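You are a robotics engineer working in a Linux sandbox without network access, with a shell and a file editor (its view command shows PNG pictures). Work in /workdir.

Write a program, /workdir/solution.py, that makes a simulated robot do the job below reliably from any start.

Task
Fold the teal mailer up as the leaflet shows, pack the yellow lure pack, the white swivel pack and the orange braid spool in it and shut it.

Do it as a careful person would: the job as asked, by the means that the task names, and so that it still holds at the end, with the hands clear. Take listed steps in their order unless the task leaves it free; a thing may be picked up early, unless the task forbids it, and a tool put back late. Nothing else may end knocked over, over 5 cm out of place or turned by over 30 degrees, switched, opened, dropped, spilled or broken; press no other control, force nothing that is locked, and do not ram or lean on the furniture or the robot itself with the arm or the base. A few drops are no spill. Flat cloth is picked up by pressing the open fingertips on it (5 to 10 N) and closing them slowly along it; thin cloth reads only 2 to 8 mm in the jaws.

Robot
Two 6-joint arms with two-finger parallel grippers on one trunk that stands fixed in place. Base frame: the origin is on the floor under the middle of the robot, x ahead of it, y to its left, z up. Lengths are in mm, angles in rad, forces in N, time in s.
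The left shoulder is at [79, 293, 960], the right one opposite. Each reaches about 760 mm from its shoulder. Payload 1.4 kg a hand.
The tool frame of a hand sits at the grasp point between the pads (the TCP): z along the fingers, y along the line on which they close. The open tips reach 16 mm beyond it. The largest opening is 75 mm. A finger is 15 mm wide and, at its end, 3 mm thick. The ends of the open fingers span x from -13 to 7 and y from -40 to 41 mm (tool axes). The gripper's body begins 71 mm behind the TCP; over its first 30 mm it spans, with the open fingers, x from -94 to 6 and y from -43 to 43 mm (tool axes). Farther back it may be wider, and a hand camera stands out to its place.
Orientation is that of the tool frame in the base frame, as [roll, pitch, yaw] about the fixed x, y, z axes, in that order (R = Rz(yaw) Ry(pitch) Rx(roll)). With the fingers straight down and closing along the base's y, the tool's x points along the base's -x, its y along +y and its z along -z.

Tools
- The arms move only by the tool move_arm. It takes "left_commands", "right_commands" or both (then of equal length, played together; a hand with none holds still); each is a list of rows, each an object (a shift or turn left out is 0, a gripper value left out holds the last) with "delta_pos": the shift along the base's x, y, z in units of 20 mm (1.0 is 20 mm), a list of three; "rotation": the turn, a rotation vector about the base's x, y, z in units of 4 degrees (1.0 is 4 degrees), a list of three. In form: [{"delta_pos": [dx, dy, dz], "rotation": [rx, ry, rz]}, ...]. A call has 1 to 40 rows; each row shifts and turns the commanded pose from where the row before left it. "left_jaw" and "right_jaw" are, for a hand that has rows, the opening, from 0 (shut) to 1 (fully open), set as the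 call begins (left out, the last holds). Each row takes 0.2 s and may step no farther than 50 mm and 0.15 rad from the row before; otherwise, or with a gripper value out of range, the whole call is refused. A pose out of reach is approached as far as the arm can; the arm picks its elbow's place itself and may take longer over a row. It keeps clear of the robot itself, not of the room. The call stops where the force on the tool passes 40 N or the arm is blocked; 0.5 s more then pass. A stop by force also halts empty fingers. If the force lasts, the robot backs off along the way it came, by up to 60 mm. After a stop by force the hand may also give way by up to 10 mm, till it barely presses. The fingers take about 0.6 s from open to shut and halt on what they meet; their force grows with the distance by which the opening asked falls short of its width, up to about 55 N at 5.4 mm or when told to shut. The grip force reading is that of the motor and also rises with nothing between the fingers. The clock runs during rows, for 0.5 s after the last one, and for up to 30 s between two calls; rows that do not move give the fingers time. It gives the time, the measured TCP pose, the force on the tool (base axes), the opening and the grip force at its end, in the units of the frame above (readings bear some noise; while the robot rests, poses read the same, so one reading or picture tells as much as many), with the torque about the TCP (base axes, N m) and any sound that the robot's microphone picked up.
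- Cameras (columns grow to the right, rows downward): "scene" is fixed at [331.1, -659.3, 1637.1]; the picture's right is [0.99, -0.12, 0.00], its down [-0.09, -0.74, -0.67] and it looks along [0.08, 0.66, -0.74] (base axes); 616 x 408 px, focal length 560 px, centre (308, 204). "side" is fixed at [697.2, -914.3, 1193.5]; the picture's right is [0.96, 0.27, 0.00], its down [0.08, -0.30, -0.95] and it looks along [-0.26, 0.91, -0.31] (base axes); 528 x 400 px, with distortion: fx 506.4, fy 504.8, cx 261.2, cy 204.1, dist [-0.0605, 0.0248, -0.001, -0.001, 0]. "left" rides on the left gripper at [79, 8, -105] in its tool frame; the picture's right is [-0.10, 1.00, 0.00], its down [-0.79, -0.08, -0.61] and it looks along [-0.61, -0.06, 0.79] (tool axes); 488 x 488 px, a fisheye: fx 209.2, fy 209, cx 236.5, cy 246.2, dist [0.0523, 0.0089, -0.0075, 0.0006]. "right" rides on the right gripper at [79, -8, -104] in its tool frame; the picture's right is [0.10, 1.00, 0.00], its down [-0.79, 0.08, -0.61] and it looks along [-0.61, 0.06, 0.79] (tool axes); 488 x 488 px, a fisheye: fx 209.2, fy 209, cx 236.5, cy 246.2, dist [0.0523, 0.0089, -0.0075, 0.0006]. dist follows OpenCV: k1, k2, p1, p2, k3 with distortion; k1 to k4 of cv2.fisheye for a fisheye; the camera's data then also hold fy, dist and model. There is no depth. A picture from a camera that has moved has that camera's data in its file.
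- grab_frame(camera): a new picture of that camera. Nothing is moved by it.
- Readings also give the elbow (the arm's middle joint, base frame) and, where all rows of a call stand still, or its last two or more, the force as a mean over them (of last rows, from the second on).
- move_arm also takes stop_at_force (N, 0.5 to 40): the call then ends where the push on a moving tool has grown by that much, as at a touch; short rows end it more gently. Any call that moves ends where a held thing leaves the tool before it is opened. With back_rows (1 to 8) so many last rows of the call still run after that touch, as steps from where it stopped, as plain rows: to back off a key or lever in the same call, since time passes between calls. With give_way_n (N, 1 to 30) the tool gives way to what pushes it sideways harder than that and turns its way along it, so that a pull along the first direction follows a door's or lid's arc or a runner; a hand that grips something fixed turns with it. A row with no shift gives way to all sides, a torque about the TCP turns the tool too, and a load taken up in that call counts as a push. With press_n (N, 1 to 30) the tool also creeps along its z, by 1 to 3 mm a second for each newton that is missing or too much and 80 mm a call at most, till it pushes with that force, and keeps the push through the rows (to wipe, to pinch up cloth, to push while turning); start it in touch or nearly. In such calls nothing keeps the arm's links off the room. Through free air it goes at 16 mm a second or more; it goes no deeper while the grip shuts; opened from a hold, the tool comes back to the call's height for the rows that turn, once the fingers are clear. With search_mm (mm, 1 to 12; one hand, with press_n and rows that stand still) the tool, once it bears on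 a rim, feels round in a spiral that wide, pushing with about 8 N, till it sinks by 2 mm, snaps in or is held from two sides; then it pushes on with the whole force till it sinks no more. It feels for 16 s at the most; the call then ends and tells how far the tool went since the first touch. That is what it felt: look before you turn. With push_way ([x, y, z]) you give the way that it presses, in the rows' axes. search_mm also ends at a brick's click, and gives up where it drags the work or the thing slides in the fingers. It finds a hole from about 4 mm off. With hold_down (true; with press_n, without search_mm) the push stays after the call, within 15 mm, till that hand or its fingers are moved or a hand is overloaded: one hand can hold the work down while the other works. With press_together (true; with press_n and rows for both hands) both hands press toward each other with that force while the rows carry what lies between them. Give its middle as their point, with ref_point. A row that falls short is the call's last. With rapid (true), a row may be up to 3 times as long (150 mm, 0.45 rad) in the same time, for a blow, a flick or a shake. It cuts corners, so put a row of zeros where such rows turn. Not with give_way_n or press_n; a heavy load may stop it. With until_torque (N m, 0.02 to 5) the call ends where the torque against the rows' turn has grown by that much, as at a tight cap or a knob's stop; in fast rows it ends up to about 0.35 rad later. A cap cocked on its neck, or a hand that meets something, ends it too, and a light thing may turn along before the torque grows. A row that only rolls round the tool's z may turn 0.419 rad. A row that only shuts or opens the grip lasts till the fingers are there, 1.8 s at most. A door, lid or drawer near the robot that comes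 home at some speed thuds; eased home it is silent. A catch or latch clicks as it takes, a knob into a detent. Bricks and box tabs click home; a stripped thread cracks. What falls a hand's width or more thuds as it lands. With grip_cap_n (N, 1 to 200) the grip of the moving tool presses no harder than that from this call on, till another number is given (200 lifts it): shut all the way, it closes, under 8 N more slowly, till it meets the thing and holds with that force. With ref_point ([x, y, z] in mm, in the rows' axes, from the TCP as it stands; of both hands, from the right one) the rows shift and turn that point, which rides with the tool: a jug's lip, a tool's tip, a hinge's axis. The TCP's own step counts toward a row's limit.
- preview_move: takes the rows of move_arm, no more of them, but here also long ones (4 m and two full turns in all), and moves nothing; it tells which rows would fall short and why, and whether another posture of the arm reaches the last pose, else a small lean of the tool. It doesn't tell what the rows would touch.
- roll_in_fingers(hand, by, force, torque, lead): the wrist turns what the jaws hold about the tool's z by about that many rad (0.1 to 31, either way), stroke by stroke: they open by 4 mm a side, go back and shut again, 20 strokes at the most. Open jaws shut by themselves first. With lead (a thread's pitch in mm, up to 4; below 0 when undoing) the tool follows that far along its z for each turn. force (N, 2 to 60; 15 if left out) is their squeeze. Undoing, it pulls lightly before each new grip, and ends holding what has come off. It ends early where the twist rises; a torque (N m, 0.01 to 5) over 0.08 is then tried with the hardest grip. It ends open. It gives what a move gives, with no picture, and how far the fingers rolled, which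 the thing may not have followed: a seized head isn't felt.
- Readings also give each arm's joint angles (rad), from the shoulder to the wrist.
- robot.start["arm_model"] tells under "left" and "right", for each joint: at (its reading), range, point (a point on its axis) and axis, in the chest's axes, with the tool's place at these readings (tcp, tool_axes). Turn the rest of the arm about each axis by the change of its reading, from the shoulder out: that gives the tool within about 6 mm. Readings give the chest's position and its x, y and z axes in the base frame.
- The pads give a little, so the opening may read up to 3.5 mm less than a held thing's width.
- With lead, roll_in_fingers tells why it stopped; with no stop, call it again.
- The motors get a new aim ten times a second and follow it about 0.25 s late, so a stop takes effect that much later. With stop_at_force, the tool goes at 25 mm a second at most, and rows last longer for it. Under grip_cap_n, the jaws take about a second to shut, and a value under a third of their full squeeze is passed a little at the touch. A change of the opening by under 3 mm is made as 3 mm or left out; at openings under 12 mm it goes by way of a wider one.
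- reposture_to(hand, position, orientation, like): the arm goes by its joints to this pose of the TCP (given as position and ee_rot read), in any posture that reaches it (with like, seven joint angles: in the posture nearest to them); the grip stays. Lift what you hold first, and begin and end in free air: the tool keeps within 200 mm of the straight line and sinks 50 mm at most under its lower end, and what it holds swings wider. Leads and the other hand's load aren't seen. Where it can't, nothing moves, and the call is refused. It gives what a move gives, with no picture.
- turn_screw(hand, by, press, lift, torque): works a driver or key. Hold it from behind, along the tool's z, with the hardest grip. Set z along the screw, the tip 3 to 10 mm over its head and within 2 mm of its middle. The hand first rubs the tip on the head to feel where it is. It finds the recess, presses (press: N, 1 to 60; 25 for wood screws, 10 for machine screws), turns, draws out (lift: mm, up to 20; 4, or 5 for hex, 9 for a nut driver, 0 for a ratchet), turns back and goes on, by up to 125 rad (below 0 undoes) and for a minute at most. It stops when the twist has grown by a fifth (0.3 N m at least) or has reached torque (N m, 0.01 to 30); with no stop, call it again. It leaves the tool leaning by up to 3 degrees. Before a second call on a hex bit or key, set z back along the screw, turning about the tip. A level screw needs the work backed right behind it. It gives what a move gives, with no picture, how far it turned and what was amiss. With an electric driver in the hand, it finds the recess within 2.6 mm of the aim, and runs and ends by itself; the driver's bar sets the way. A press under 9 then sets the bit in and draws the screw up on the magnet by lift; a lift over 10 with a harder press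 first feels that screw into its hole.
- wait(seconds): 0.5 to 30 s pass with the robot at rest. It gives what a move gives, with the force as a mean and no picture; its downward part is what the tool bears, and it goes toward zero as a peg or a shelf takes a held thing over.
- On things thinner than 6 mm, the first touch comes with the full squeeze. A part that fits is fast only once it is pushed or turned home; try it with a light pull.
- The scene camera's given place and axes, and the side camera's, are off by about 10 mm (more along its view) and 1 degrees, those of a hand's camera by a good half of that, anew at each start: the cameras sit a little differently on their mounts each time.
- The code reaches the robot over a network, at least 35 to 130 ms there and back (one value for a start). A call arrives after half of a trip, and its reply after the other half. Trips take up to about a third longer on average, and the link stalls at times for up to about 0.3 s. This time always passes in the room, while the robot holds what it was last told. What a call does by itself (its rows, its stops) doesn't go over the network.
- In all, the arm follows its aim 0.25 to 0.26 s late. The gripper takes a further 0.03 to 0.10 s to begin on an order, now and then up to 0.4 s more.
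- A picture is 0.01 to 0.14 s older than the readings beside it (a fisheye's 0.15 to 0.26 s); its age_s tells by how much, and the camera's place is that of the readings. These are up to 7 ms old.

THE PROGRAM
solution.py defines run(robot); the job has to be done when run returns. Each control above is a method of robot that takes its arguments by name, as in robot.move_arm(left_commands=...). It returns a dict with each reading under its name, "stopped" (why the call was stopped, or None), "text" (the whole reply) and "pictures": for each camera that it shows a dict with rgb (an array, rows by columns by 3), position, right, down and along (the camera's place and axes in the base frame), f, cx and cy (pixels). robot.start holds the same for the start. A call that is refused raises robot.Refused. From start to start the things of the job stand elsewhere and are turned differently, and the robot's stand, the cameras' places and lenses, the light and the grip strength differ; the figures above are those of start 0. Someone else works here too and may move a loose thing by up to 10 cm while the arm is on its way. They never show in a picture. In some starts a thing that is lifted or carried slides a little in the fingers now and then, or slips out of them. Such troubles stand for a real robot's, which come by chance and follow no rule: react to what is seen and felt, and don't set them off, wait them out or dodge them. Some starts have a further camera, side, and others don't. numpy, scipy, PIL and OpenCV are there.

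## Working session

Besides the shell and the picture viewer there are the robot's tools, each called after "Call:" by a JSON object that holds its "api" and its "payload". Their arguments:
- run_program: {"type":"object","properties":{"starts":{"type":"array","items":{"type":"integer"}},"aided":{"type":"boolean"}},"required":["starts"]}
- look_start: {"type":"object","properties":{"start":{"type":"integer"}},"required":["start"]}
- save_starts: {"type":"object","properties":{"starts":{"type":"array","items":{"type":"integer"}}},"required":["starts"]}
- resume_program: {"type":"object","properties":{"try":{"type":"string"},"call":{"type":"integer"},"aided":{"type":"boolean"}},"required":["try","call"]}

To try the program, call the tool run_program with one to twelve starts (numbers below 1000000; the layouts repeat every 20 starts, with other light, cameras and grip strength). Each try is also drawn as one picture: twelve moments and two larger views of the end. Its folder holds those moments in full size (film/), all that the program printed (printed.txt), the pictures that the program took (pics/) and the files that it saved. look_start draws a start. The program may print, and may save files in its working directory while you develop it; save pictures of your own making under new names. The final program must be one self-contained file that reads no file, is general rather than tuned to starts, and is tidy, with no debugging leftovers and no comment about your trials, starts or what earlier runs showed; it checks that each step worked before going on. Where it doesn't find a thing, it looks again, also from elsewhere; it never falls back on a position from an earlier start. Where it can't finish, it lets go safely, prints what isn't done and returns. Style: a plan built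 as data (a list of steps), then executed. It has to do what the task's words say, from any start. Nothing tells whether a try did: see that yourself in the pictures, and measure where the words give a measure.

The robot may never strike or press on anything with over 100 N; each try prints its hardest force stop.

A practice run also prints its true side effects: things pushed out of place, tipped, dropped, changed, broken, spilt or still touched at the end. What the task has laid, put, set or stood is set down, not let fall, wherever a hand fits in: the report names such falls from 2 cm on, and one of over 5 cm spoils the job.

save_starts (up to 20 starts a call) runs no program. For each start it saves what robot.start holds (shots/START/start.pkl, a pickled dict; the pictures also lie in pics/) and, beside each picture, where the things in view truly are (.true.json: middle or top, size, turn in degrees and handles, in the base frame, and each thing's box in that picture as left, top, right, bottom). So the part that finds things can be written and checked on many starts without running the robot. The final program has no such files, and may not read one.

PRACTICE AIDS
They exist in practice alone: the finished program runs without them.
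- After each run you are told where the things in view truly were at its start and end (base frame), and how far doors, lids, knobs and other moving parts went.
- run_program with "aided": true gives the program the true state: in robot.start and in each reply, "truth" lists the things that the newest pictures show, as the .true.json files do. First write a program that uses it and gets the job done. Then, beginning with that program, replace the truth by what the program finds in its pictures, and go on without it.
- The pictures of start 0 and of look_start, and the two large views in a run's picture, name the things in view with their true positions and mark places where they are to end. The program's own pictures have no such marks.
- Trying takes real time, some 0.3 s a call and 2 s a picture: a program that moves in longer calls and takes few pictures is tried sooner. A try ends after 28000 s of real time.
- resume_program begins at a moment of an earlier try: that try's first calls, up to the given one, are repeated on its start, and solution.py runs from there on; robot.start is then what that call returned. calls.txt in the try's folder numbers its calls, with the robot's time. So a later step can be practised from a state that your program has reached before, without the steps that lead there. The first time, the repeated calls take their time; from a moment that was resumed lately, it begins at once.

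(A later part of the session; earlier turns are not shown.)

```bash
cd /workdir; cat src/j_shut.py src/e_job.py
```

```text
from i_pack import *
# ---------------------------------------------------------------- steps: the lid

LID_STATIONS = {"left": station(410, 85, 15), "right": station(405, 105)}
SHUTTING = station(415, 70, -90)
# Spots of the mailer to look at, and from which azimuth, elevation and distance.
AT_LID = {hand: ((30, side * 40, 110), side * 125, 28, 260) for hand, side in SIGN.items()}
AT_FRONT = (0, 0, 60), 207, 31, 329
AT_BACK = (0, 0, 60), -30, 20, 260


def fold_tuck(job):
    """Pinch the tuck flap and turn it past square, the lid leaning back to meet it."""
    rig, hand, slant = job.rig, "right", np.radians(50)
    hold_for(job, hand, LID_STATIONS[hand])
    grip = pose(aim(-np.cos(slant) * X + np.sin(slant) * Y, -Y), (LID_END + 22, -35, 0))

    def at(tuck, lid):
        return job.panel("tuck", lid=lid, tuck=tuck) @ grip

    rig.travel(hand, behind(at(job.angles["tuck"], job.angles["lid"]), 75), 36)
    job.glance(hand)
    start, most = (job.angles["tuck"], job.angles["lid"]), (108 + 4 * job.setbacks, -22)
    rig.slide(hand, behind(at(*start), 55))
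    rig.settle(hand, 1.5)
    rig.slide(hand, at(*start))
    rig.hold(hand, rows=4, jaws={hand: 0})
    rig.log('pinched', hands=[hand])
    job.expect({"tuck": 61})
    rig.slide(hand, *(at(*a) for a in arc(start, most)))
    rig.wait(12)
    rig.log('twisted', hands=[hand])
    rig.slide(hand, *(at(*a) for a in arc(most, (62, start[1]))))
    rig.hold(hand, rows=3, jaws={hand: 30})
    rig.slide(hand, behind(at(62, start[1]), 70), step=12)
    job.observe(hand, *AT_LID[hand])


def fold_wing(job, hand):
    """Push a wing round with one finger and squeeze it against the lid, the other behind it."""
    rig, side, wing = job.rig, SIGN[hand], f"{hand} wing"
    hold_for(job, hand, LID_STATIONS[hand])
    lid = job.panel("lid")

    def at(angle, radius, swing, width):
        out, _, up = on_flap(angle, radius, 1.5)
        give = 4 * np.cos(np.radians(angle)) if 0 < angle < 90 else 0
        return lid @ pose(turn(side * X, swing) @ aim(-side * Y - 0.22 * X, -X),
                          (LID_START + 49, side * (WING + out), up + give - width / 2))

    start = min(job.angles[wing], 5) - 28
    rig.travel(hand, above(at(start, 90, 0, 0), 30), 0)
    job.glance(hand)
    lid = job.panel("lid")
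    job.expect({wing: 94})
    most = min(157 + 5 * job.setbacks, 167)
    rig.slide(hand, at(start, 58, 0, 0), at(start, 30, 0, 0), step=12)
    for angle, radius, swing, width in ((12, 30, 14, 0), (28, 30, 30, 0), (45, 30, 42, 0), (60, 33, 42, 0),
                                        (75, 36, 25, 0), (86, 36, 8, 22), (90, 36, 0, 50), (105, 36, 0, 48),
                                        (122, 36, 0, 38), (136, 36, 0, 29), (149, 36, 0, 22), (most, 36, 0, 112 - 0.6 * most)):
        way = lid[:3, :3] @ turn(side * X, min(angle, 110)) @ Z
        rig.push[hand] = np.interp(angle, (120, 162), (2.0, 1)) * way
        rig.slide(hand, at(angle, radius, swing, width), step=5, jaw=width)
        if angle < 80:
            rig.insist(hand, way, 4, within=2.0, tries=3)
        rig.log(angle, hands=[hand])
    rig.wait(12)
    rig.log('held', hands=[hand])
    rig.push[hand] = np.zeros(3)
    rig.slide(hand, at(140, 30, 0, 26), jaw=26)
    rig.slide(hand, at(90, 20, 0, 26), at(35, 35, 0, 26))
    rig.slide(hand, pose(place=lid[:3, :3] @ (25, side * 40, 0)) @ rig.aim(hand), step=15)
    job.observe(hand, *AT_LID[hand])


def bring_to_shut(job):
    if job.holder is not None or apart(job.box, SHUTTING) > 45:
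        if job.holder != "right":
            let_go(job)
            take_hold(job, "right")
        move_mailer(job, SHUTTING)
        let_go(job)
        job.observe("left", *AT_FRONT)


def lower_lid(job):
    """Bear down on the ridge between lid and tuck, which also keeps the mailer from sliding."""
    rig, hand = job.rig, "left"
    bring_to_shut(job)
    axes = job.box[:3, :3] @ turn(-Y, 24) @ aim(-Z, -Y)

    def ridge(lid):
        return apply(MAILER.frames({**job.angles, "lid": lid})["tuck"], (LID_END + 9, 0, -CARD / 2))

    rig.travel(hand, pose(axes, apply(job.box, ridge(job.angles["lid"]) + 45 * Z)), 0)
    job.glance(hand)
    start = job.angles["lid"]
    rig.slide(hand, pose(axes, apply(job.box, ridge(start) + 10 * Z)))
    rig.settle(hand)
    job.expect({"lid": 34})
    for lid in np.arange(start, 66, 8):
        u, _, z = ridge(lid) - (FRONT, 0, WALL)
        down = min(5, (120 + lid) / max(-u, 1))
        rig.push[hand] = -down * Z - (lid > start) * (120 + lid + u * down) / z * job.box[:3, 0]
        rig.slide(hand, pose(axes, apply(job.box, ridge(lid) + Z)), step=5)
    rig.wait(4)
    rig.push[hand] = np.zeros(3)
    rig.slide(hand, *(pose(axes, apply(job.box, ridge(lid) + Z)) for lid in (50, 35)))
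    let_up(rig, hand, 35)
    job.observe(hand, *AT_FRONT)


def tuck_in(job):
    """With one hand behind the mailer, push the tuck in and bring it down inside the front
    wall; the pushing hand's other finger then presses the lid home."""
    rig, hand, fence, radius = job.rig, "left", "right", 32
    if job.angles["lid"] < 22:
        lower_lid(job)
    rest = np.array([job.angles["lid"], job.angles["tuck"]])

    def touch(lid, tuck):
        return apply(job.panel("tuck", lid=lid, tuck=tuck), (LID_END + radius, 0, -CARD / 2))

    def span(tuck):
        return 2 * radius * np.cos(np.radians(tuck / 2)) + 5

    def at(lid, tuck):
        lean = job.box[:3, :3] @ turn(-Y, max(lid + tuck / 2 - 90, 12))
        return pose(lean @ aim(-Z, -Y), touch(lid, tuck) + lean[:, 0] * span(tuck) / 2)

    def go(lid, tuck):
        levers = np.degrees([touch(lid + 1, tuck), touch(lid, tuck + 1)] - touch(lid, tuck))
        rig.push[hand] = np.linalg.pinv(levers) @ (2.9 * ((lid, tuck) - rest) + 20)
        rig.push[fence] = -job.box[:3, 0] * max(rig.push[hand] @ job.box[:3, 0], 0)
        rig.play({hand: rig.line(hand, [at(lid, tuck)], 3), fence: [rig.arms[fence].wanted]}, {hand: span(tuck)})
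        rig.settle(hand, 1.5, 3, 0.03)
        rig.log(round(lid), round(tuck), i3(job.box[:3,:3].T@rig.push[hand]), hands=[hand, fence])

    stop = finger((FRONT + CARD, 0, 45), 0, 30, -Y)
    rig.travel(fence, behind(job.box @ stop, 50), 0)
    job.glance(fence)
    stop = job.box @ stop
    rig.slide(fence, behind(stop, 8))
    rig.settle(fence)
    rig.slide(fence, stop, step=3)
    rig.travel(hand, above(at(*rest), 40), span(rest[1]))
    job.glance(hand)
    rig.slide(hand, above(at(*rest), 12))
    rig.settle(hand)
    rig.slide(hand, at(*rest), step=4)
    for lid, tuck in ((45, 68), (52, 78), (53, 90), (54, 102), (55, 114)):
        go(lid, tuck)
    job.expect({"lid": 45, "tuck": 68})
    for lid in (59, 63, 67):
        go(lid, 114)

    def on_lid(lid, lean, width):
        axes = job.box[:3, :3] @ turn(-Y, lean)
        place = apply(job.panel("lid", lid=lid), (LID_START + 67 + (lid - 67) / 4, 0, -CARD / 2))
        return pose(axes @ aim(-Z, -Y), place - axes[:, 0] * width / 2)

    for lid, lean, forward, down, width in ((69, 25, 3, 3, 40), (73, 17, 1, 3.5, 40), (78, 9, 0, 4, 46),
                                            (84, 1, 0, 4, 50), (91, -6, 0, 4, 50)):
        rig.push[hand], rig.push[fence] = forward * job.box[:3, 0] - down * Z, -forward * job.box[:3, 0]
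        rig.play({hand: rig.line(hand, [on_lid(lid, lean, width)], 3), fence: [rig.arms[fence].wanted]}, {hand: width})
        rig.log(lid, hands=[hand])
        if rig.miss(hand)[2] > 9:
            break
    if lid == 91 and rig.insist(hand, -Z, 8) < 6:
        rig.wait(15)
        job.expect({"lid": 91})
        job.fix({"tuck": 89})
    rig.log('shut', hands=[hand])
    rig.push[fence] = np.zeros(3)
    let_up(rig, hand, 90)
    rig.slide(fence, behind(stop, 60))
    rig.travel(hand, PARK[hand])
    job.observe(fence, *AT_BACK)
    if job.angles["lid"] < 80:
        job.expect({"lid": job.angles["lid"], "tuck": 68})
        job.observe(hand, *AT_FRONT)
from e_a_things import *
# ---------------------------------------------------------------- keeping track of the mailer

MAILER_SPREAD = np.array([6, 6, 3.5, 0.014, 0.014, 0.035])
SURE = 3.0      # support by which an angle has to beat its rivals
CREASE_RANGES = {"front": (-8, 112), "back": (-8, 112), "lid": (-32, 100), "tuck": (-8, 125), "ear": (-60, 125),
                 "outer": (-8, 100), "inner": (-4, 98), "wing": (-32, 125)}
# Camera places (seen from the spot looked at: azimuth, elevation, distance) that clear a standing lid.
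HIGH_LOOKOUTS = (180, 62, 340), (150, 55, 340), (215, 55, 340)
INTO_MAILER = (170, 72, 300), (150, 68, 280), (200, 68, 280)
TABLE_SPOTS = (420, -180), (330, -40), (500, -60), (420, -340), (300, 150), (400, 260)


def flattened(place):
    return station(*place[:2, 3], yaw_of(place))


def apart(a, b):
    """About how far the mailer's corners lie apart in two poses."""
    return np.linalg.norm(gap(a, b) * [1, 1, 1, 120, 120, 120])


def lookout(spot, azimuth, elevation, distance):
    """The hand's pose that has its camera look at a spot."""
    toward = turn(Z, azimuth) @ turn(-Y, elevation) @ X
    axes = aim(-toward, -Z)
    return pose(axes, spot + distance * toward - axes @ [79, 0, -120])


def creases_of(name):
    """A rim and its inner wall are taken to bend alike."""
    return [name.replace("inner", "rim"), name] if "inner" in name else [name]


def unmoved_by(names):
    return ~MAILER.moves[:, [MAILER.names.index(creases_of(n)[0]) for n in names]].any(1)


def sight_mailer(view, place, angles, unknown, fixed):
    """Fit the mailer near a place, trying all angles for the unknown creases; also gives
    the least margin by which such an angle beat its rivals."""
    def fitted(place, angles, among, reaches):
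        slack = {n: 4.0 if abs(a) > 3 or n in unknown else 1.0 for n, a in angles.items()
                 if among[MAILER.names.index(n)] and n not in fixed}
        return MAILER.fit(view, view.teal, place, angles, MAILER_SPREAD, slack, reaches, among)

    fit = fitted(place, angles, unmoved_by(unknown), (12, 6, 3, 2))
    if not unknown:
        return fit, np.inf
    expected, angles, margins = angles, fit.angles, {}
    for name in (sorted(unknown, key=MAILER.names.index) * 2)[:2 * len(unknown) - 1]:
        choices = np.arange(*CREASE_RANGES[name.split()[-1]], 3.0 / len(creases_of(name)))
        support = MAILER.scan(view, view.teal, fit.pose, angles, creases_of(name), choices)
        best = choices[(support + SURE * (np.abs(choices - expected[name]) < 12)).argmax()]
        near = np.abs(choices - best) <= 15
        margins[name] = support[near].max() - support[~near].max()
        angles.update(dict.fromkeys(creases_of(name), best))
    return fitted(flattened(fit.pose), angles, unmoved_by([]), (6, 3, 2)), min(margins.values())


class Job:
    """What is known of the mailer and the things, and the ways to bring that up to date."""

    def __init__(self, rig):
        self.rig = rig
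        self.box = None
        self.angles = dict.fromkeys(MAILER.names[1:], 0.0)
        self.unknown = set()        # creases that were worked on and not yet seen
        self.fixed = set()          # creases that cannot turn any more
        self.locked = set()         # sides whose tabs have clicked home
        self.things = {}
        self.held = None            # what the right hand carries, in the frame of its fingers' end
        self.origin = None          # the hand's pose where that was picked up
        self.set_down = set()       # things that were set down in the mailer
        self.holder = None          # the hand that pinches the front wall
        self.setbacks = 0           # how often the present step has been tried before
        self.unsettled = False      # a step was broken off

    def expect(self, angles):
        """Note what creases were worked toward; the next pictures will tell."""
        self.angles.update(angles)
        self.unknown |= {n for n in angles if "rim" not in n}
        self.fixed -= set(angles)
        self.place(self.box)

    def fix(self, angles):
        self.angles.update(angles)
        self.unknown -= set(angles)
        self.fixed |= set(angles)

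    def blocks(self, but=None):
        return MAILER.blocks(self.box, self.angles) + [
            (frame, -np.divide(size, 2), np.divide(size, 2)) for name, (frame, size) in self.things.items() if name != but]

    def inside(self, thing):
        u, v, _ = apply(inverse(self.box), thing.pose[:3, 3])
        return abs(u) < FRONT and abs(v) < SIDE

    def place(self, box):
        """The mailer, with all that is in it, is now here."""
        self.things = {name: Thing(box @ inverse(self.box) @ thing.pose, thing.size) if self.inside(thing) else thing
                       for name, thing in self.things.items()}
        self.box = box
        self.rig.blocks = self.blocks()

    def panel(self, name, **angles):
        """A panel's frame, with some creases at other angles than they have now."""
        return self.box @ MAILER.frames({**self.angles, **angles})[name]

    def see(self, view):
        """Look for the mailer in a picture, first nearby and then all over; whether it is there."""
        prior, among = flattened(self.box), unmoved_by(self.unknown)
        for far, cell, turns, count in ((16, 4, range(-6, 7, 3), 1), (130, 10, range(-35, 36, 7), 4)):
            places = MAILER.search(view, view.teal, prior, self.angles, far, cell, turns, among)[:count]
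            fit, margin = max((sight_mailer(view, p, self.angles, self.unknown, self.fixed) for p in places),
                              key=lambda f: f[0].count * f[0].share)
            if fit.share > 0.6 and fit.count > 50:
                self.angles = fit.angles
                self.place(fit.pose)
                if margin > SURE:
                    self.unknown = set()
                return True
        return False

    def glance(self, hand):
        """Correct the mailer's place by a picture from where the working hand is."""
        before, view = self.box, self.rig.look(hand)
        if not self.see(view):
            raise Trouble("the mailer does not look as it should")
        if apart(before, self.box) > 25:
            raise Trouble("the mailer has moved")
        return view

    def look_from(self, hand, target):
        q = self.rig.arms[hand].reach(target)
        if q is None or self.rig.clearance(hand, [q], self.rig.arms[hand].width)[0] < 15:
            return None
        self.rig.travel(hand, q)
        return self.rig.look(hand)

    def observe(self, hand, spot=None, azimuth=None, elevation=40, distance=250):
        """Look at a spot of the mailer, by default the hand's side, till nothing is in doubt."""
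        spot = (0, SIGN[hand] * 55, 45) if spot is None else spot
        azimuth = SIGN[hand] * 129 if azimuth is None else azimuth
        targets = [flattened(self.box) @ lookout(spot, azimuth + swing, elevation + rise, distance)
                   for swing, rise in ((0, 0), (25, 10), (-30, 0))]
        targets += [lookout(self.box[:3, 3], *way) for way in HIGH_LOOKOUTS]
        seen = 0
        for target in targets:
            view = self.look_from(hand, target)
            seen += view is not None and self.see(view)
            if seen and (not self.unknown or seen == 3):
                break
        if not seen:
            raise Trouble("the mailer was not found")
        self.unknown = set()

    def find_flat(self):
        """Find the flat blank, wherever it lies."""
        for overview in OVERVIEWS:
            self.rig.travel("left", overview, OPENING)
            view = self.rig.look("left")
            rough, share = find_blank(view)
            if share > 0.4:
                self.box = rough
                if self.see(view):
                    return
        raise Trouble("the flat mailer was not found")

    def look_for(self, view, names):
        """Note where these things are in a picture; returns those that it does not show."""
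        found = {name: sight_thing(view, name) for name in names}
        self.things.update({name: thing for name, thing in found.items() if thing is not None})
        self.place(self.box)
        return [name for name in names if found[name] is None]

    def find(self, *names):
        """Look for things where they were, then all over the table and in the mailer."""
        into_mailer = [("left", flattened(self.box) @ lookout((0, 0, 10), *way)) for way in INTO_MAILER]
        over_table = [("right", lookout((x, y, TABLE), -170, 72, 290)) for x, y in TABLE_SPOTS]
        known = [self.things[name] for name in names if name in self.things]
        targets = over_table[:2] + into_mailer + over_table[2:]
        if known and self.inside(known[0]):
            targets = into_mailer + over_table
        elif known:
            targets.insert(0, ("right", lookout(known[0].pose[:3, 3], -170, 72, 240)))
        for hand, target in targets:
            self.rig.travel(OTHER[hand], PARK[OTHER[hand]])
            view = self.look_from(hand, target)
            if view is not None and hand == "right":
                names = self.look_for(view, names)
            elif view is not None and self.see(view):
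                names = [name for name in self.look_for(view, {*names, *self.set_down}) if name in names]
            if not names:
                return
        raise Trouble(f"the {names[0]} was not found")
```

```bash
cd /workdir; ls runs/067_start13; grep -n "" runs/067_start13/log.txt | tail -90 | cut -c1-260
```

```text
arms.pkl
calls.txt
ck_111.pkl
ck_201.pkl
ck_226.pkl
ck_249.pkl
ck_314.pkl
ck_366.pkl
ck_409.pkl
ck_428.pkl
ck_464.pkl
ck_481.pkl
ck_546.pkl
film
film.png
log.txt
paths.pkl
pics
printed.txt
solution.py
v0110.view
v0114.view
v0127.view
v0137.view
v0147.view
v0160.view
v0170.view
v0180.view
v0191.view
v0201.view
v0204.view
v0226.view
v0229.view
v0249.view
v0253.view
v0258.view
v0285.view
v0314.view
v0319.view
v0325.view
v0365.view
v0369.view
v0385.view
v0394.view
v0397.view
v0409.view
v0412.view
v0428.view
v0437.view
v0449.view
v0452.view
v0464.view
v0467.view
v0481.view
v0484.view
v0491.view
v0509.view
v0531.view
v0546.view
v0555.view
v0567.view
v0570.view
v0589.view
v0617.view
v0629.view
v0632.view
v0651.view
v0675.view
v0690.view
v0693.view
v0712.view
v0736.view
v0751.view
42:. 319 see l raise_front_wall:149   e 11,8,-2 0,0,1  box 379,158 102 
43:. 325 see r raise_front_wall:152   e 13,9,-1 0,0,1  box 379,158 102 b=91
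44:. 365 see r raise_front_wall:163   e 12,11,1 0,1,1 f~81/84 box 379,159 102 f=84
45:== fold the left front ear in
46:. 369 see l take_hold:177   e 11,10,-1 1,0,1  box 379,159 102 
47:. 377 holds -53 29 34 2.5 box 379,158 102 f=88
48:. 385 see r take_hold:177   e -9,9,1 0,0,0  box 437,122 0 f=84 b=88
49:. 390 holds -53 -54 35 2.5 box 436,122 0 f=89
50:. 394 see l hold_for:242   e -10,7,-2 0,0,1  box 436,122 0 
51:. 394 holds -55 -52 37 2.5 box 436,122 0 
52:. 397 see l fold_ear:262   e -6,8,-2 0,0,1  box 436,122 0 
53:. 405 held l -35,75,19 m -5,-3,-1 w0 f 2,1,-2 box 436,121 0 lfe=141
54:. 409 see l fold_ear:275   e -9,8,-2 0,0,1 lfe~80/83 box 436,121 0 lfe=83
55:== fold the left back ear in
56:. 409 holds -55 -51 36 2.5 box 436,121 0 
57:. 412 see l fold_ear:262   e -12,10,0 0,0,0  box 436,121 0 
58:. 424 held l 12,78,18 m 1,-1,-1 w0 f -2,1,1 box 436,122 0 b=85 lbe=132
59:. 428 see l fold_ear:275   e -10,6,-1 0,0,1 lbe~79/78 box 436,122 0 lbe=78
60:== fold the right front ear in
61:. 437 see l take_hold:177   e -14,7,-1 0,0,1  box 439,227 -2 f=84
62:. 445 holds -52 56 34 2.5 box 438,227 -2 f=89
63:. 449 see r hold_for:242   e -10,9,0 0,0,1  box 438,227 -2 
64:. 449 holds -57 57 32 2.5 box 438,227 -2 
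65:. 452 see r fold_ear:262   e -10,10,0 0,0,1  box 438,227 -2 
66:. 460 held r -34,-57,25 m -4,3,2 w0 f 0,-2,1 box 438,227 -2 rfe=138
67:. 464 see r fold_ear:275   e -12,10,0 0,0,1 rfe~78/82 box 438,227 -2 rfe=82
68:== fold the right back ear in
69:. 464 holds -55 55 32 2.5 box 438,227 -2 
70:. 467 see r fold_ear:262   e -13,9,0 0,0,1  box 438,227 -2 
71:. 477 held r 14,-58,21 m 2,3,1 w0 f -2,-2,1 box 438,227 -2 b=84 rbe=135
72:. 481 see r fold_ear:275   e -12,10,0 0,0,1 lbe~86/78 rbe~79/80 box 438,227 -2 b=81 rbe=80
73:== roll the right side over its ears
74:. 481 holds -55 55 32 2.5 box 438,227 -2 
75:. 484 see r nudge_back_wall:289   e -13,8,-1 0,0,1 lbe~87/78 box 438,227 -2 
76:. 487 nudge r 50,-75,23 m 0,-3,-13 w0 f 4,1,0 box 437,227 -2 b=93
77:. 491 see r roll_side:325   e -11,9,1 0,0,1 b~93/92 lbe~87/78 box 437,227 -2 
78:. 501 under r -10,-196,4 m 1,-2,-1 w0 f -2,-2,1 box 437,230 -1 ro=6 rr=3 ri=3
79:. 509 see r roll_side:340   e -13,10,1 0,0,1 lbe~86/78 ro~91/90 box 437,230 -1 b=91 rfe=90 rbe=90 ro=90 rr=14 ri=12
80:. 513 over r -10,-61,48 m 0,2,-1 w58 f -2,-2,2 box 437,230 -1 b=86 rr=84
81:. 514 down r -10,-58,16 m 1,5,-3 w54 f -2,-3,2 box 437,230 -1 rr=99 ri=27
82:. 522 14 r -12,-81,12 m 1,-2,-7 w15 f 3,5,0 box 437,231 -1 z1 t1 rr=70 ri=107
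83:. 523 shut 3.0 r -13,-81,12 m 0,-3,-6 w9 f 3,4,1 box 437,231 -1 ri=109
84:. 524 drag 2.7 r -13,-81,9 m -1,0,0 w9 f -1,-2,4 box 437,231 -1 b=88 rr=81 ri=100
85:. 526 open r -13,-81,9 m 0,0,1 w30 f -1,0,-1 box 437,231 -1 
86:. 531 see r roll_side:367  UNSURE e -13,9,1 0,0,1 ro~90/90 rr~94/80 ri~94/99 box 437,231 -1 
87:. 541 rim r -14,-80,63 m -3,1,-2 w0 f 0,-1,20 box 437,231 -1 rr=86 ri=94
88:. 546 see r roll_side:377   e -12,10,0 0,0,1 lbe~86/78 ro~89/90 rr~94/86 ri~94/93 box 437,231 -1 
89:== roll the left side over its ears
90:. 555 see r take_hold:177   e -9,9,1 0,0,0 lbe~86/78 box 429,119 -1 
91:. 563 holds -56 -54 36 2.5 box 429,119 -1 
92:. 567 see l hold_for:242   e -10,7,-2 0,0,0  box 429,119 -1 
93:. 567 holds -55 -51 40 2.5 box 429,119 -1 
94:. 570 see l roll_side:325   e -9,8,-1 0,0,2  box 429,119 -2 
95:. 581 under l -15,215,3 m 2,3,-1 w0 f 2,2,-1 box 431,115 -2 lo=6 lr=3 li=2
96:. 589 see l roll_side:340   e -10,7,0 0,-1,1 lo~91/90 box 431,116 -2 lfe=90 lbe=90 lo=90 lr=14 li=12
97:. 593 over l -14,81,46 m -3,1,-2 w58 f 0,0,0 box 431,115 -2 lr=85
98:. 594 down l -14,77,17 m -4,-3,-2 w54 f -1,-1,2 box 431,116 -2 lr=99 li=28
99:. 608 14 l -15,96,16 m -3,2,-2 w14 f 2,0,-1 box 432,116 -2 lr=71 li=104
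100:. 609 shut 55.9 l -15,99,16 m -3,4,-2 w8 f 1,0,0 box 432,115 -2 lr=68 li=112
101:. 610 drag 56.2 l -14,98,14 m -3,1,5 w8 f -4,1,16 box 432,115 -2 
102:. 612 open l -14,96,7 m -2,-2,-2 w30 f -1,0,2 box 432,115 -2 lo=89 lr=72 li=93
103:. 617 see l roll_side:367   e -9,7,-1 0,0,0 lo~50/51 li~59/63 box 432,116 -2 z1 t1 f=90 lfe=87 lbe=85 lo=51 lr=54 li=63
104:. 624 rim l -14,99,59 m -4,3,-4 w0 f 0,-1,19 box 432,116 -2 
105:. 629 see l roll_side:377   e -9,7,-1 0,0,0  box 432,116 -2 
106:. 629 holds -57 -52 38 2.5 box 432,116 -2 
107:. 632 see l roll_side:325   e -9,5,1 0,0,1  box 432,116 -2 
108:. 643 under l -12,205,3 m -1,1,0 w0 f 2,2,-1 box 431,117 -2 
109:. 651 see l roll_side:340   e -9,8,-1 0,-1,1 lo~85/84 lr~12/71 li~11/56 box 431,116 -2 lfe=89 lbe=89 lo=84 lr=71 li=56
110:. 655 over l -6,63,66 m 4,-18,20 w57 f -4,-1,9 box 431,116 -2 lo=90 lr=99
111:. 658 down l 5,57,29 m 14,-25,11 w54 f -3,-6,14 box 431,116 -2 lr=96 li=64
112:. 666 14 l -2,70,24 m 9,-24,7 w13 f 1,-6,0 box 431,117 -2 lo=88 lr=78 li=79
113:. 667 shut 0.1 l -2,74,23 m 8,-21,7 w8 f 2,-5,1 box 431,117 -2 
114:. 668 drag 0.1 l -1,72,19 m 9,-25,11 w8 f -3,-6,14 box 431,117 -2 lr=82 li=74
115:. 670 open l -1,61,22 m 11,-33,14 w29 f -5,-8,10 box 434,120 -2 li=71
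116:. 675 see l roll_side:367   e -8,10,-1 0,0,1 lo~51/52 li~59/63 box 432,122 -1 z1 t1 lfe=86 lbe=85 lo=52 lr=54 li=63
117:. 685 rim l -11,99,59 m -1,-1,-3 w0 f 1,0,19 box 432,122 -1 f=89
118:. 690 see l roll_side:377   e -9,7,-1 0,0,1  box 432,122 -1 
119:. 690 holds -55 -53 39 2.5 box 432,122 -1 
120:. 693 see l roll_side:325   e -8,6,0 0,0,1  box 432,122 -1 
121:. 704 under l -16,208,3 m 1,0,-1 w0 f 0,1,-2 box 433,119 -2 
122:. 712 see l roll_side:340   e -9,7,-1 0,-1,1 lo~81/80 lr~12/64 li~11/57 box 433,119 -2 lfe=89 lbe=88 lo=80 lr=64 li=57
123:. 716 over l -6,63,65 m 5,-18,19 w57 f -5,0,10 box 433,119 -2 lo=90 lr=99
124:. 719 down l 4,56,29 m 15,-24,12 w54 f -1,-5,12 box 433,119 -2 li=62
125:. 727 14 l -2,71,24 m 9,-23,8 w13 f 3,-6,0 box 433,120 -2 lo=88 lr=77 li=79
126:. 728 shut 0.0 l -2,73,23 m 9,-21,7 w8 f 2,-4,1 box 433,120 -2 
127:. 729 drag 0.0 l -1,72,19 m 10,-25,12 w8 f -2,-6,14 box 433,120 -2 lr=90 li=74
128:. 731 open l -3,60,21 m 10,-33,14 w29 f -3,-6,9 box 435,123 -2 
129:. 736 see l roll_side:367   e -9,9,-1 0,0,0 lo~51/52 li~59/63 box 434,125 -1 z1 t1 lfe=86 lbe=86 lo=52 lr=55 li=63
130:. 746 rim l -11,99,58 m -1,1,-4 w0 f -1,-1,20 box 434,125 -1 li=64
131:. 751 see l roll_side:377   e -9,7,-2 0,-1,0  box 434,125 -1 
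```

```bash
cd /workdir; cat tmp/p1.py; python tmp/p1.py 067_start13 590 617 lo,lr,li; sed -n 590,618p runs/067_start13/calls.txt | cut -c1-250
```

```text
import sys; sys.path.insert(0,'/workdir/dev')
from devlib import *
run=glob.glob(f'/workdir/runs/{sys.argv[1]}*')[0]; a,b=map(int,sys.argv[2:4]); keys=sys.argv[4].split(',')
arms=pickle.load(open(run+'/arms.pkl','rb')); f=open(run+'/paths.pkl','rb')
while True:
    try: r=pickle.load(f)
    except EOFError: break
    if a<=r['n']<=b:
        Bi=inverse(r['B']); s=''
        for h,p in r['paths'].items():
            s+=f" {h[0]} at {i3(apply(Bi,arms[h].tip(r['q'][h])[:3,3]))} want {i3(apply(Bi,arms[h].tip(p[0])[:3,3]))} -> {i3(apply(Bi,arms[h].tip(p[-1])[:3,3]))} n{len(p)-1}"
        print(r['n'],r['where'].split()[-1:],s,i3(r['B'][:2,3]),' '.join(f"{short(k)}={v:.0f}" for k,v in r['A'].items() if short(k) in keys))
590 ['move:322']  l at -17,91,68 want -11,89,72 -> -11,81,63 n3 431,116 lo=90 lr=37 li=13
591 ['move:322']  l at -15,84,62 want -11,82,63 -> -11,80,56 n3 431,115 lo=90 lr=54 li=11
592 ['move:322']  l at -15,82,53 want -11,80,56 -> -11,80,48 n3 431,115 lo=90 lr=70 li=11
593 ['roll_side:346']  l at -14,81,45 want -11,80,48 -> -11,80,19 n10 431,115 lo=90 lr=85 li=11
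594 ['roll_side:351']  l at -15,76,16 want -10,79,19 -> -10,79,19 n2 431,116 lo=90 lr=99 li=28
595 ['roll_side:352']  l at -15,83,13 want -10,79,19 -> -11,81,19 n1 431,116 lo=88 lr=87 li=60
596 ['roll_side:351']  l at -14,85,14 want -11,81,19 -> -11,81,19 n2 431,116 lo=88 lr=87 li=60
597 ['roll_side:351']  r at -65,-46,37 want -65,-45,34 -> -65,-45,34 n2 431,116 lo=89 lr=96 li=61
598 ['roll_side:351']  l at -15,90,13 want -11,81,19 -> -11,81,19 n1 431,116 lo=90 lr=98 li=61
599 ['roll_side:352']  l at -15,88,13 want -11,81,19 -> -11,87,19 n2 431,116 lo=90 lr=98 li=61
600 ['roll_side:351']  l at -14,89,15 want -11,87,19 -> -11,87,19 n2 431,116 lo=90 lr=99 li=59
601 ['roll_side:352']  l at -16,91,15 want -12,87,19 -> -12,92,19 n2 432,116 lo=90 lr=81 li=85
602 ['roll_side:352']  r at -66,-45,37 want -66,-44,34 -> -66,-44,34 n2 432,115 lo=89 lr=76 li=92
603 ['roll_side:352']  l at -15,94,15 want -12,93,19 -> -12,93,19 n1 432,115 lo=89 lr=76 li=91
604 ['roll_side:351']  l at -16,93,16 want -12,92,19 -> -12,92,19 n2 432,116 lo=89 lr=76 li=91
605 ['roll_side:351']  r at -66,-47,37 want -66,-45,34 -> -66,-45,34 n2 432,116 lo=90 lr=71 li=104
606 ['roll_side:351']  l at -15,96,16 want -12,92,19 -> -12,92,19 n1 432,116 lo=90 lr=71 li=104
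607 ['roll_side:352']  l at -15,96,16 want -12,92,19 -> -12,95,19 n1 432,116 lo=90 lr=71 li=104
608 ['roll_side:354']  l at -15,97,17 want -12,95,19 -> -12,95,19 n4 432,116 lo=90 lr=71 li=104
609 ['roll_side:357']  l at -15,100,16 want -12,96,19 -> -12,98,9 n6 432,115 lo=90 lr=68 li=112
610 ['roll_side:360']  l at -16,100,13 want -12,98,9 -> -12,98,9 n2 432,115 lo=90 lr=68 li=112
611 ['roll_side:361']  l at -15,100,14 want -12,98,9 -> -12,98,9 n2 432,115 lo=90 lr=68 li=112
612 ['let_up:47']  l at -14,97,6 want -12,98,9 -> -12,98,81 n7 432,115 lo=89 lr=72 li=93
613 ['roll_side:364']  l at -10,95,80 want -12,97,81 -> -12,97,81 n3 432,116 lo=52 lr=54 li=63
614 ['roll_side:366']  l at -11,95,80 want -12,97,81 -> -12,97,84 n1 432,116 lo=52 lr=54 li=63
617 ['roll_side:368']  l at -12,94,83 want -12,97,84 -> -10,98,68 n2 432,116 lo=51 lr=54 li=63
590 917.8 s move_arm
591 919.0 s move_arm
592 920.2 s move_arm
593 921.4 s move_arm
594 923.9 s move_arm
595 924.9 s move_arm
596 925.6 s move_arm
597 926.9 s move_arm
598 928.0 s move_arm
599 928.8 s move_arm
600 930.3 s move_arm
601 931.3 s move_arm
602 933.1 s move_arm
603 934.2 s move_arm
604 935.0 s move_arm
605 936.7 s move_arm
606 937.9 s move_arm
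607 938.6 s move_arm
608 939.4 s move_arm
609 940.9 s move_arm
610 942.9 s move_arm
611 943.8 s move_arm
612 945.0 s move_arm
613 947.4 s move_arm
614 948.8 s move_arm
615 949.5 s move_arm
616 950.8 s wait
617 950.8 s grab_frame
618 952.1 s move_arm
```

```bash
cd /workdir; for r in runs/066_* runs/067_*; do echo $r; grep -E "^\. [0-9]+ (over|down|14|shut|drag|open|rim) " $r/log.txt | cut -c1-140; done
```

```text
runs/066_start0
. 493 over r -9,-73,51 m 3,-3,1 w58 f -1,-3,2 box 427,237 0 b=83 rr=78
. 494 down r -13,-66,15 m -2,3,-5 w54 f -2,-4,1 box 427,237 0 rr=91 ri=38
. 504 14 r -15,-88,12 m -1,-4,-7 w14 f 2,4,-1 box 427,237 0 rr=75 ri=104
. 505 shut 3.1 r -15,-87,13 m -1,-3,-5 w9 f 2,4,1 box 427,237 0 
. 506 drag 3.9 r -15,-87,7 m -1,-1,-3 w9 f 1,1,6 box 427,237 0 b=88 rr=81 ri=99
. 508 open r -15,-87,7 m -1,-1,-2 w30 f 1,1,0 box 427,237 0 
. 523 rim r -14,-84,62 m -3,3,-3 w0 f -2,-2,20 box 427,237 0 rr=91 ri=90
. 573 over l -14,72,45 m -5,-1,-3 w58 f 0,1,-1 box 433,119 -2 lr=85
. 574 down l -15,70,14 m -7,-4,-5 w54 f -2,1,3 box 433,119 -2 lr=99 li=28
. 588 14 l -16,89,14 m -6,2,-4 w14 f 2,-1,-1 box 434,120 -2 lr=69 li=109
. 589 shut 4.4 l -16,91,14 m -6,3,-4 w9 f 1,0,0 box 434,120 -2 
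. 590 drag 4.8 l -15,90,8 m -5,1,-1 w9 f -1,0,8 box 434,120 -2 lr=81 li=100
. 592 open l -15,90,8 m -5,0,-2 w30 f 0,0,1 box 434,120 -2 
. 603 rim l -13,88,59 m -3,-2,-5 w0 f 0,-2,19 box 434,120 -2 lr=91 li=90
runs/066_start1
. 524 over r 0,-77,48 m -1,1,-1 w58 f -1,-3,2 box 420,245 2 b=84 rr=83
. 525 down r -1,-73,13 m -2,4,-7 w54 f -3,-4,2 box 420,245 2 rr=94 ri=33
. 533 14 r -3,-94,12 m -1,-3,-6 w14 f 2,4,-1 box 420,244 2 rr=70 ri=108
. 534 shut 5.3 r -3,-95,12 m -1,-4,-6 w9 f 1,1,1 box 420,244 2 ri=110
. 535 drag 4.9 r -5,-93,9 m -3,0,0 w9 f 1,1,7 box 420,244 2 rr=79 ri=101
. 537 open r -3,-96,10 m -1,-3,1 w30 f 0,-1,0 box 420,244 2 
. 552 rim r -7,-89,59 m -6,6,-7 w0 f 1,2,18 box 420,244 2 b=88 rr=94 ri=87
. 599 over l -1,65,46 m -3,-1,-2 w58 f 0,0,0 box 419,129 0 lr=85 li=10
. 600 down l -1,62,16 m -3,-4,-3 w54 f -1,0,2 box 419,129 0 lr=99 li=28
. 612 14 l -2,83,15 m -4,2,-4 w13 f 1,-1,-2 box 419,128 0 lr=79 li=100
. 613 shut 2.1 l -2,84,15 m -4,3,-3 w10 f 1,-1,0 box 419,129 0 
. 614 drag 58.0 l -3,85,8 m -6,2,-1 w8 f -2,0,11 box 419,129 0 lr=82 li=99
. 616 open l -1,84,7 m -4,1,-2 w30 f -1,0,2 box 419,129 0 
. 630 rim l -3,87,60 m -5,3,-3 w0 f -2,0,23 box 419,129 0 lr=85 li=94
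. 998 shut l -31,2,60 m 7,2,-3 w50 f 0,-2,3 box 432,92 -83 
runs/066_start2
. 479 over r 5,-78,48 m 0,1,-1 w58 f -1,-3,2 box 417,252 2 b=86 rr=84
. 480 down r 6,-75,10 m 1,4,-9 w54 f -1,-2,0 box 417,252 2 rr=98 ri=31
. 488 14 r 3,-96,10 m 0,-2,-8 w14 f 3,4,-1 box 417,252 2 rr=70 ri=107
. 489 shut 3.1 r 3,-96,11 m 0,-3,-7 w9 f 2,3,0 box 417,252 2 ri=109
. 490 drag 3.6 r 3,-96,9 m 0,1,1 w9 f 3,4,5 box 417,252 2 b=88 rr=80 ri=100
. 492 open r 5,-96,9 m 1,0,1 w30 f 1,3,-1 box 417,252 2 
. 507 rim r -1,-93,61 m -2,2,-2 w0 f 0,-1,17 box 417,252 2 rr=91 ri=90
. 559 over l 5,65,44 m -1,-1,-4 w58 f 0,0,-1 box 416,128 0 lr=85
. 560 down l 3,61,15 m -3,-4,-4 w54 f -1,0,2 box 416,128 0 lr=99 li=28
. 572 14 l 1,82,15 m -4,2,-3 w14 f 3,0,-1 box 416,128 -1 lr=69 li=109
. 573 shut 4.3 l 1,83,14 m -4,3,-4 w9 f 3,-1,0 box 416,128 -1 
. 574 drag 5.9 l 2,83,8 m -3,0,-1 w9 f 0,-1,8 box 416,128 -1 lr=81 li=100
. 576 open l 0,83,7 m -5,0,-2 w30 f -1,0,1 box 416,128 -1 
. 591 rim l 1,82,60 m -5,0,-4 w0 f -2,-1,23 box 416,128 -1 lr=95 li=86
. 968 shut l -29,3,59 m 9,0,-3 w50 f -2,-2,4 box 421,89 -87 
runs/066_start4
. 488 over r 2,-77,49 m 3,-3,0 w58 f -1,-3,3 box 419,244 0 b=84 rr=82 ri=11
. 489 down r -1,-70,13 m 0,3,-6 w54 f -2,-2,1 box 419,244 0 rr=95 ri=32
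. 497 14 r -4,-94,13 m -1,-5,-5 w14 f 3,5,-2 box 419,244 0 rr=77 ri=102
. 498 shut 28.9 r -4,-93,13 m -1,-5,-5 w9 f 1,2,-2 box 419,244 0 rr=80
. 499 drag 6.8 r -11,-92,5 m -7,-2,-3 w9 f 1,3,5 box 419,243 0 b=88 rr=82 ri=98
. 501 open r -6,-92,9 m -2,-2,1 w30 f -2,-1,-1 box 419,243 0 
. 516 rim r -4,-95,61 m -4,-2,-3 w0 f -1,-1,22 box 419,243 0 
. 568 over l -5,70,45 m -3,1,-2 w58 f 0,0,0 box 424,129 -1 lr=84
. 569 down l -5,65,15 m -4,-3,-3 w54 f -1,0,2 box 424,129 -1 lr=99 li=28
. 579 14 l -5,85,15 m -3,2,-3 w14 f 1,1,-1 box 424,129 -1 lr=70 li=107
. 582 shut 56.5 l -5,87,15 m -3,4,-3 w8 f 1,1,-2 box 424,129 -1 lr=72
. 583 drag 55.6 l -6,86,14 m -4,1,6 w8 f -4,2,18 box 425,129 -1 
. 585 open l -5,87,15 m -3,1,6 w30 f 0,1,-1 box 425,129 -1 lr=76 li=103
. 600 rim l -7,87,61 m -7,0,-3 w0 f 1,-2,20 box 425,129 -1 lr=87 li=93
. 967 shut l -35,-1,58 m 7,0,-4 w51 f -1,-3,4 box 427,83 -87 
runs/067_start10
. 505 over r 3,-67,47 m 1,2,-3 w58 f -1,-3,2 box 416,241 1 b=85 rr=83
. 506 down r 2,-65,13 m 0,4,-7 w54 f -2,-3,1 box 416,241 1 rr=98 ri=28
. 514 14 r -1,-87,11 m -1,-3,-8 w15 f 2,5,0 box 416,241 1 rr=70 ri=108
. 515 shut 5.6 r -1,-87,11 m 0,-3,-7 w9 f 2,4,0 box 416,241 1 ri=110
. 516 drag 6.0 r -1,-87,10 m -1,-1,1 w9 f 1,2,6 box 416,241 1 rr=79 ri=102
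. 518 open r 0,-87,9 m 0,-1,0 w30 f 1,1,0 box 416,241 1 
. 533 rim r -3,-85,63 m -4,2,-2 w0 f -1,-1,21 box 416,241 1 b=88 rr=93 ri=88
. 581 over l -4,74,46 m -6,0,-1 w58 f 0,1,0 box 419,120 -2 lr=82
. 582 down l -5,71,17 m -7,-3,-2 w54 f -1,0,4 box 419,120 -2 lr=99 li=29
. 592 14 l -6,90,15 m -7,1,-3 w15 f -1,0,0 box 419,120 -2 lr=70 li=107
. 593 shut 0.0 l -6,92,15 m -7,3,-3 w13 f -1,1,0 box 419,120 -2 li=109
. 594 drag 5.1 l -7,92,5 m -9,1,-4 w9 f -2,-1,10 box 419,120 -2 lr=74 li=106
. 596 open l -8,92,4 m -9,1,-4 w30 f 0,-1,0 box 419,120 -2 li=103
. 611 rim l -3,93,61 m -5,0,-2 w0 f -1,0,21 box 419,120 -2 lr=88 li=92
. 958 shut l -40,3,58 m 6,1,-4 w50 f -1,-2,4 box 422,79 -88 
runs/067_start11
. 480 over r 5,-74,47 m -1,1,-2 w58 f -3,-3,2 box 415,248 1 b=84 rr=83
. 481 down r 6,-73,15 m 0,2,-4 w54 f -1,-3,1 box 415,248 1 rr=94 ri=35
. 489 14 r 2,-94,12 m -1,-4,-6 w15 f 3,6,-1 box 415,248 1 b=85 rr=70 ri=107
. 490 shut 4.0 r 2,-94,12 m -2,-4,-6 w9 f 2,3,1 box 415,248 1 ri=110
. 491 drag 5.1 r 2,-94,10 m -2,-1,2 w10 f 3,3,6 box 415,248 1 rr=78 ri=102
. 493 open r 1,-94,10 m -2,-1,2 w30 f 2,3,-2 box 415,248 1 
. 508 rim r 0,-91,62 m -4,0,-3 w0 f -2,-2,21 box 415,247 1 rr=92 ri=89
. 560 over l 4,70,47 m -2,2,0 w58 f 0,0,0 box 414,128 -2 lr=83
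. 561 down l 4,64,15 m -3,-4,-3 w54 f -2,1,2 box 414,128 -2 lr=99 li=28
. 575 14 l 3,85,16 m -2,2,-2 w12 f 2,-1,-2 box 415,128 -2 lr=69 li=107
. 578 shut 5.6 l 3,86,16 m -2,3,-2 w9 f 1,0,1 box 415,128 -2 li=111
. 579 drag 7.5 l 4,86,10 m -2,1,1 w10 f -3,1,11 box 415,128 -2 lr=80 li=100
. 581 open l 2,87,5 m -3,2,-4 w30 f -1,0,2 box 415,128 -2 
. 596 rim l 5,82,63 m -1,-3,-1 w0 f -1,-1,19 box 415,128 -2 lr=94 li=86
. 983 shut l -34,7,58 m 7,0,-4 w50 f -2,-3,4 box 416,83 -89 
runs/067_start13
. 513 over r -10,-61,48 m 0,2,-1 w58 f -2,-2,2 box 437,230 -1 b=86 rr=84
. 514 down r -10,-58,16 m 1,5,-3 w54 f -2,-3,2 box 437,230 -1 rr=99 ri=27
. 522 14 r -12,-81,12 m 1,-2,-7 w15 f 3,5,0 box 437,231 -1 z1 t1 rr=70 ri=107
. 523 shut 3.0 r -13,-81,12 m 0,-3,-6 w9 f 3,4,1 box 437,231 -1 ri=109
. 524 drag 2.7 r -13,-81,9 m -1,0,0 w9 f -1,-2,4 box 437,231 -1 b=88 rr=81 ri=100
. 526 open r -13,-81,9 m 0,0,1 w30 f -1,0,-1 box 437,231 -1 
. 541 rim r -14,-80,63 m -3,1,-2 w0 f 0,-1,20 box 437,231 -1 rr=86 ri=94
. 593 over l -14,81,46 m -3,1,-2 w58 f 0,0,0 box 431,115 -2 lr=85
. 594 down l -14,77,17 m -4,-3,-2 w54 f -1,-1,2 box 431,116 -2 lr=99 li=28
. 608 14 l -15,96,16 m -3,2,-2 w14 f 2,0,-1 box 432,116 -2 lr=71 li=104
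. 609 shut 55.9 l -15,99,16 m -3,4,-2 w8 f 1,0,0 box 432,115 -2 lr=68 li=112
. 610 drag 56.2 l -14,98,14 m -3,1,5 w8 f -4,1,16 box 432,115 -2 
. 612 open l -14,96,7 m -2,-2,-2 w30 f -1,0,2 box 432,115 -2 lo=89 lr=72 li=93
. 624 rim l -14,99,59 m -4,3,-4 w0 f 0,-1,19 box 432,116 -2 
. 655 over l -6,63,66 m 4,-18,20 w57 f -4,-1,9 box 431,116 -2 lo=90 lr=99
. 658 down l 5,57,29 m 14,-25,11 w54 f -3,-6,14 box 431,116 -2 lr=96 li=64
. 666 14 l -2,70,24 m 9,-24,7 w13 f 1,-6,0 box 431,117 -2 lo=88 lr=78 li=79
. 667 shut 0.1 l -2,74,23 m 8,-21,7 w8 f 2,-5,1 box 431,117 -2 
. 668 drag 0.1 l -1,72,19 m 9,-25,11 w8 f -3,-6,14 box 431,117 -2 lr=82 li=74
. 670 open l -1,61,22 m 11,-33,14 w29 f -5,-8,10 box 434,120 -2 li=71
. 685 rim l -11,99,59 m -1,-1,-3 w0 f 1,0,19 box 432,122 -1 f=89
. 716 over l -6,63,65 m 5,-18,19 w57 f -5,0,10 box 433,119 -2 lo=90 lr=99
. 719 down l 4,56,29 m 15,-24,12 w54 f -1,-5,12 box 433,119 -2 li=62
. 727 14 l -2,71,24 m 9,-23,8 w13 f 3,-6,0 box 433,120 -2 lo=88 lr=77 li=79
. 728 shut 0.0 l -2,73,23 m 9,-21,7 w8 f 2,-4,1 box 433,120 -2 
. 729 drag 0.0 l -1,72,19 m 10,-25,12 w8 f -2,-6,14 box 433,120 -2 lr=90 li=74
. 731 open l -3,60,21 m 10,-33,14 w29 f -3,-6,9 box 435,123 -2 
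. 746 rim l -11,99,58 m -1,1,-4 w0 f -1,-1,20 box 434,125 -1 li=64
runs/067_start6
. 497 over r 8,-69,47 m 0,2,-1 w58 f -2,-3,3 box 414,242 -1 b=85 rr=84
. 498 down r 7,-67,13 m -1,4,-6 w54 f 0,-2,1 box 414,242 -1 rr=98 ri=28
. 506 14 r 3,-90,10 m -2,-3,-8 w14 f 3,5,-1 box 414,243 -1 rr=69 ri=109
. 515 shut 4.0 r 4,-91,10 m -1,-4,-8 w10 f 3,4,1 box 415,243 -1 rr=77 ri=103
. 516 drag 3.6 r 4,-90,6 m -1,-1,-2 w10 f 1,4,5 box 415,243 -1 b=88 rr=80 ri=100
. 518 open r 4,-91,6 m 0,-1,-2 w30 f 1,3,0 box 415,243 -1 
. 533 rim r 3,-90,63 m -4,0,-2 w0 f -1,-3,20 box 415,242 -1 rr=87 ri=93
. 583 over l 4,70,46 m -2,-1,-2 w58 f 0,0,0 box 414,121 -2 lr=85
. 584 down l 4,67,16 m -3,-4,-3 w54 f -1,0,2 box 414,121 -2 lr=99 li=27
. 596 14 l 3,88,15 m -3,2,-3 w14 f 2,-1,-1 box 414,121 -2 lr=70 li=106
. 597 shut 6.1 l 4,89,16 m -2,3,-3 w9 f 1,-1,0 box 414,121 -2 li=110
. 598 drag 8.2 l 5,89,11 m -1,1,2 w10 f -2,1,12 box 414,121 -2 lr=80 li=101
. 600 open l 5,90,11 m -1,2,2 w30 f 0,0,-1 box 414,121 -2 
. 615 rim l 4,88,62 m -2,-1,-2 w0 f -1,0,20 box 415,121 -2 lr=92 li=88
. 650 over l -1,71,43 m -7,-1,-7 w58 f 1,0,-2 box 412,137 1 z1 t1 lr=90
. 651 down l -4,73,12 m -11,1,-8 w54 f 0,0,2 box 412,137 1 z1 t1 
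. 659 14 l 0,88,15 m -5,2,-5 w14 f 2,-1,-1 box 412,137 1 z1 t1 
. 660 shut 6.6 l 0,89,15 m -6,3,-5 w10 f 2,0,0 box 412,137 1 z1 t1 li=90
. 661 drag 7.2 l 3,89,10 m -4,1,-1 w10 f -3,0,10 box 412,137 1 f=88
. 663 open l 2,90,10 m -4,1,-1 w30 f 0,0,1 box 412,137 1 
. 678 rim l 4,89,61 m -3,0,-2 w0 f -1,0,22 box 413,138 1 
. 1060 shut l -37,7,59 m 7,1,-4 w50 f 0,-2,3 box 414,80 -89 
runs/067_start7
. 502 over r -8,-69,47 m 2,2,-1 w58 f -2,-2,1 box 432,246 1 b=85 rr=84 ri=10
. 504 down r -9,-63,5 m 1,8,-14 w54 f 2,4,5 box 432,246 1 rr=98 ri=31
. 516 14 r -14,-88,12 m 0,-4,-6 w14 f 3,5,-1 box 433,245 1 rr=80 ri=99
. 517 shut 3.5 r -13,-88,12 m 1,-4,-6 w9 f 3,3,-1 box 433,245 1 b=88
. 518 drag 2.7 r -15,-88,6 m -1,-1,-2 w9 f 0,1,4 box 433,245 1 
. 520 open r -15,-89,7 m -1,-1,-1 w30 f 0,0,-1 box 433,245 1 
. 535 rim r -16,-85,60 m -4,4,-4 w0 f 0,-2,20 box 433,245 1 rr=92 ri=89
. 586 over l -16,70,45 m -5,-1,-4 w58 f 0,1,-1 box 432,119 -2 lr=85
. 587 down l -16,68,17 m -5,-4,-3 w54 f -1,0,1 box 432,119 -2 lr=99 li=28
. 599 14 l -17,88,16 m -4,2,-3 w14 f 2,-2,-2 box 433,119 -2 lr=80 li=99
. 600 shut 6.1 l -17,89,16 m -4,3,-3 w9 f 1,-1,-1 box 433,119 -2 
. 601 drag 7.1 l -15,90,9 m -3,1,-1 w10 f -1,-1,9 box 433,119 -2 
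. 603 open l -16,90,9 m -4,2,-1 w30 f 0,0,1 box 433,119 -2 
. 618 rim l -14,88,60 m -4,-2,-5 w0 f 0,-2,20 box 433,119 -2 lr=93 li=88
. 987 shut l -38,-13,58 m 6,0,-4 w50 f -1,-2,4 box 431,70 270 
runs/067_start9
. 537 over r -6,-66,46 m 1,1,-3 w58 f -2,-2,2 box 431,236 0 b=85 rr=84
. 538 down r -6,-63,13 m 1,3,-7 w54 f -2,-3,0 box 431,236 0 rr=98 ri=29
. 548 14 r -10,-83,9 m 1,-2,-9 w14 f 3,5,0 box 431,236 1 rr=70 ri=105
. 551 shut 5.2 r -9,-86,13 m 1,-4,-6 w9 f 3,4,-3 box 431,236 1 ri=110
. 552 drag 5.8 r -8,-85,10 m 1,-1,1 w10 f 2,2,7 box 431,236 0 rr=80 ri=100
. 554 open r -9,-87,6 m 1,-3,-2 w30 f 2,3,0 box 431,236 1 b=88
. 569 rim r -13,-85,60 m -3,-1,-4 w0 f 0,3,21 box 431,236 1 rr=90 ri=90
. 621 over l -11,74,45 m -2,-1,-3 w58 f 0,0,-1 box 429,118 -2 lr=85
. 622 down l -12,71,14 m -4,-4,-6 w54 f -2,0,2 box 429,119 -2 lr=99 li=27
. 634 14 l -12,91,15 m -4,2,-4 w14 f 2,0,-1 box 429,119 -2 lr=79 li=100
. 635 shut 5.6 l -13,92,15 m -4,3,-4 w9 f 1,-1,0 box 429,119 -2 lr=81
. 636 drag 6.1 l -12,93,9 m -3,1,-1 w10 f -2,-1,8 box 429,119 -2 
. 638 open l -14,93,7 m -5,2,-3 w30 f -1,0,2 box 429,119 -2 li=98
. 649 rim l -10,93,61 m -2,2,-4 w0 f 2,0,16 box 429,119 -2 lr=88 li=91
. 998 shut l -44,-9,57 m 5,0,-4 w50 f -1,-3,4 box 433,76 -88 
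```

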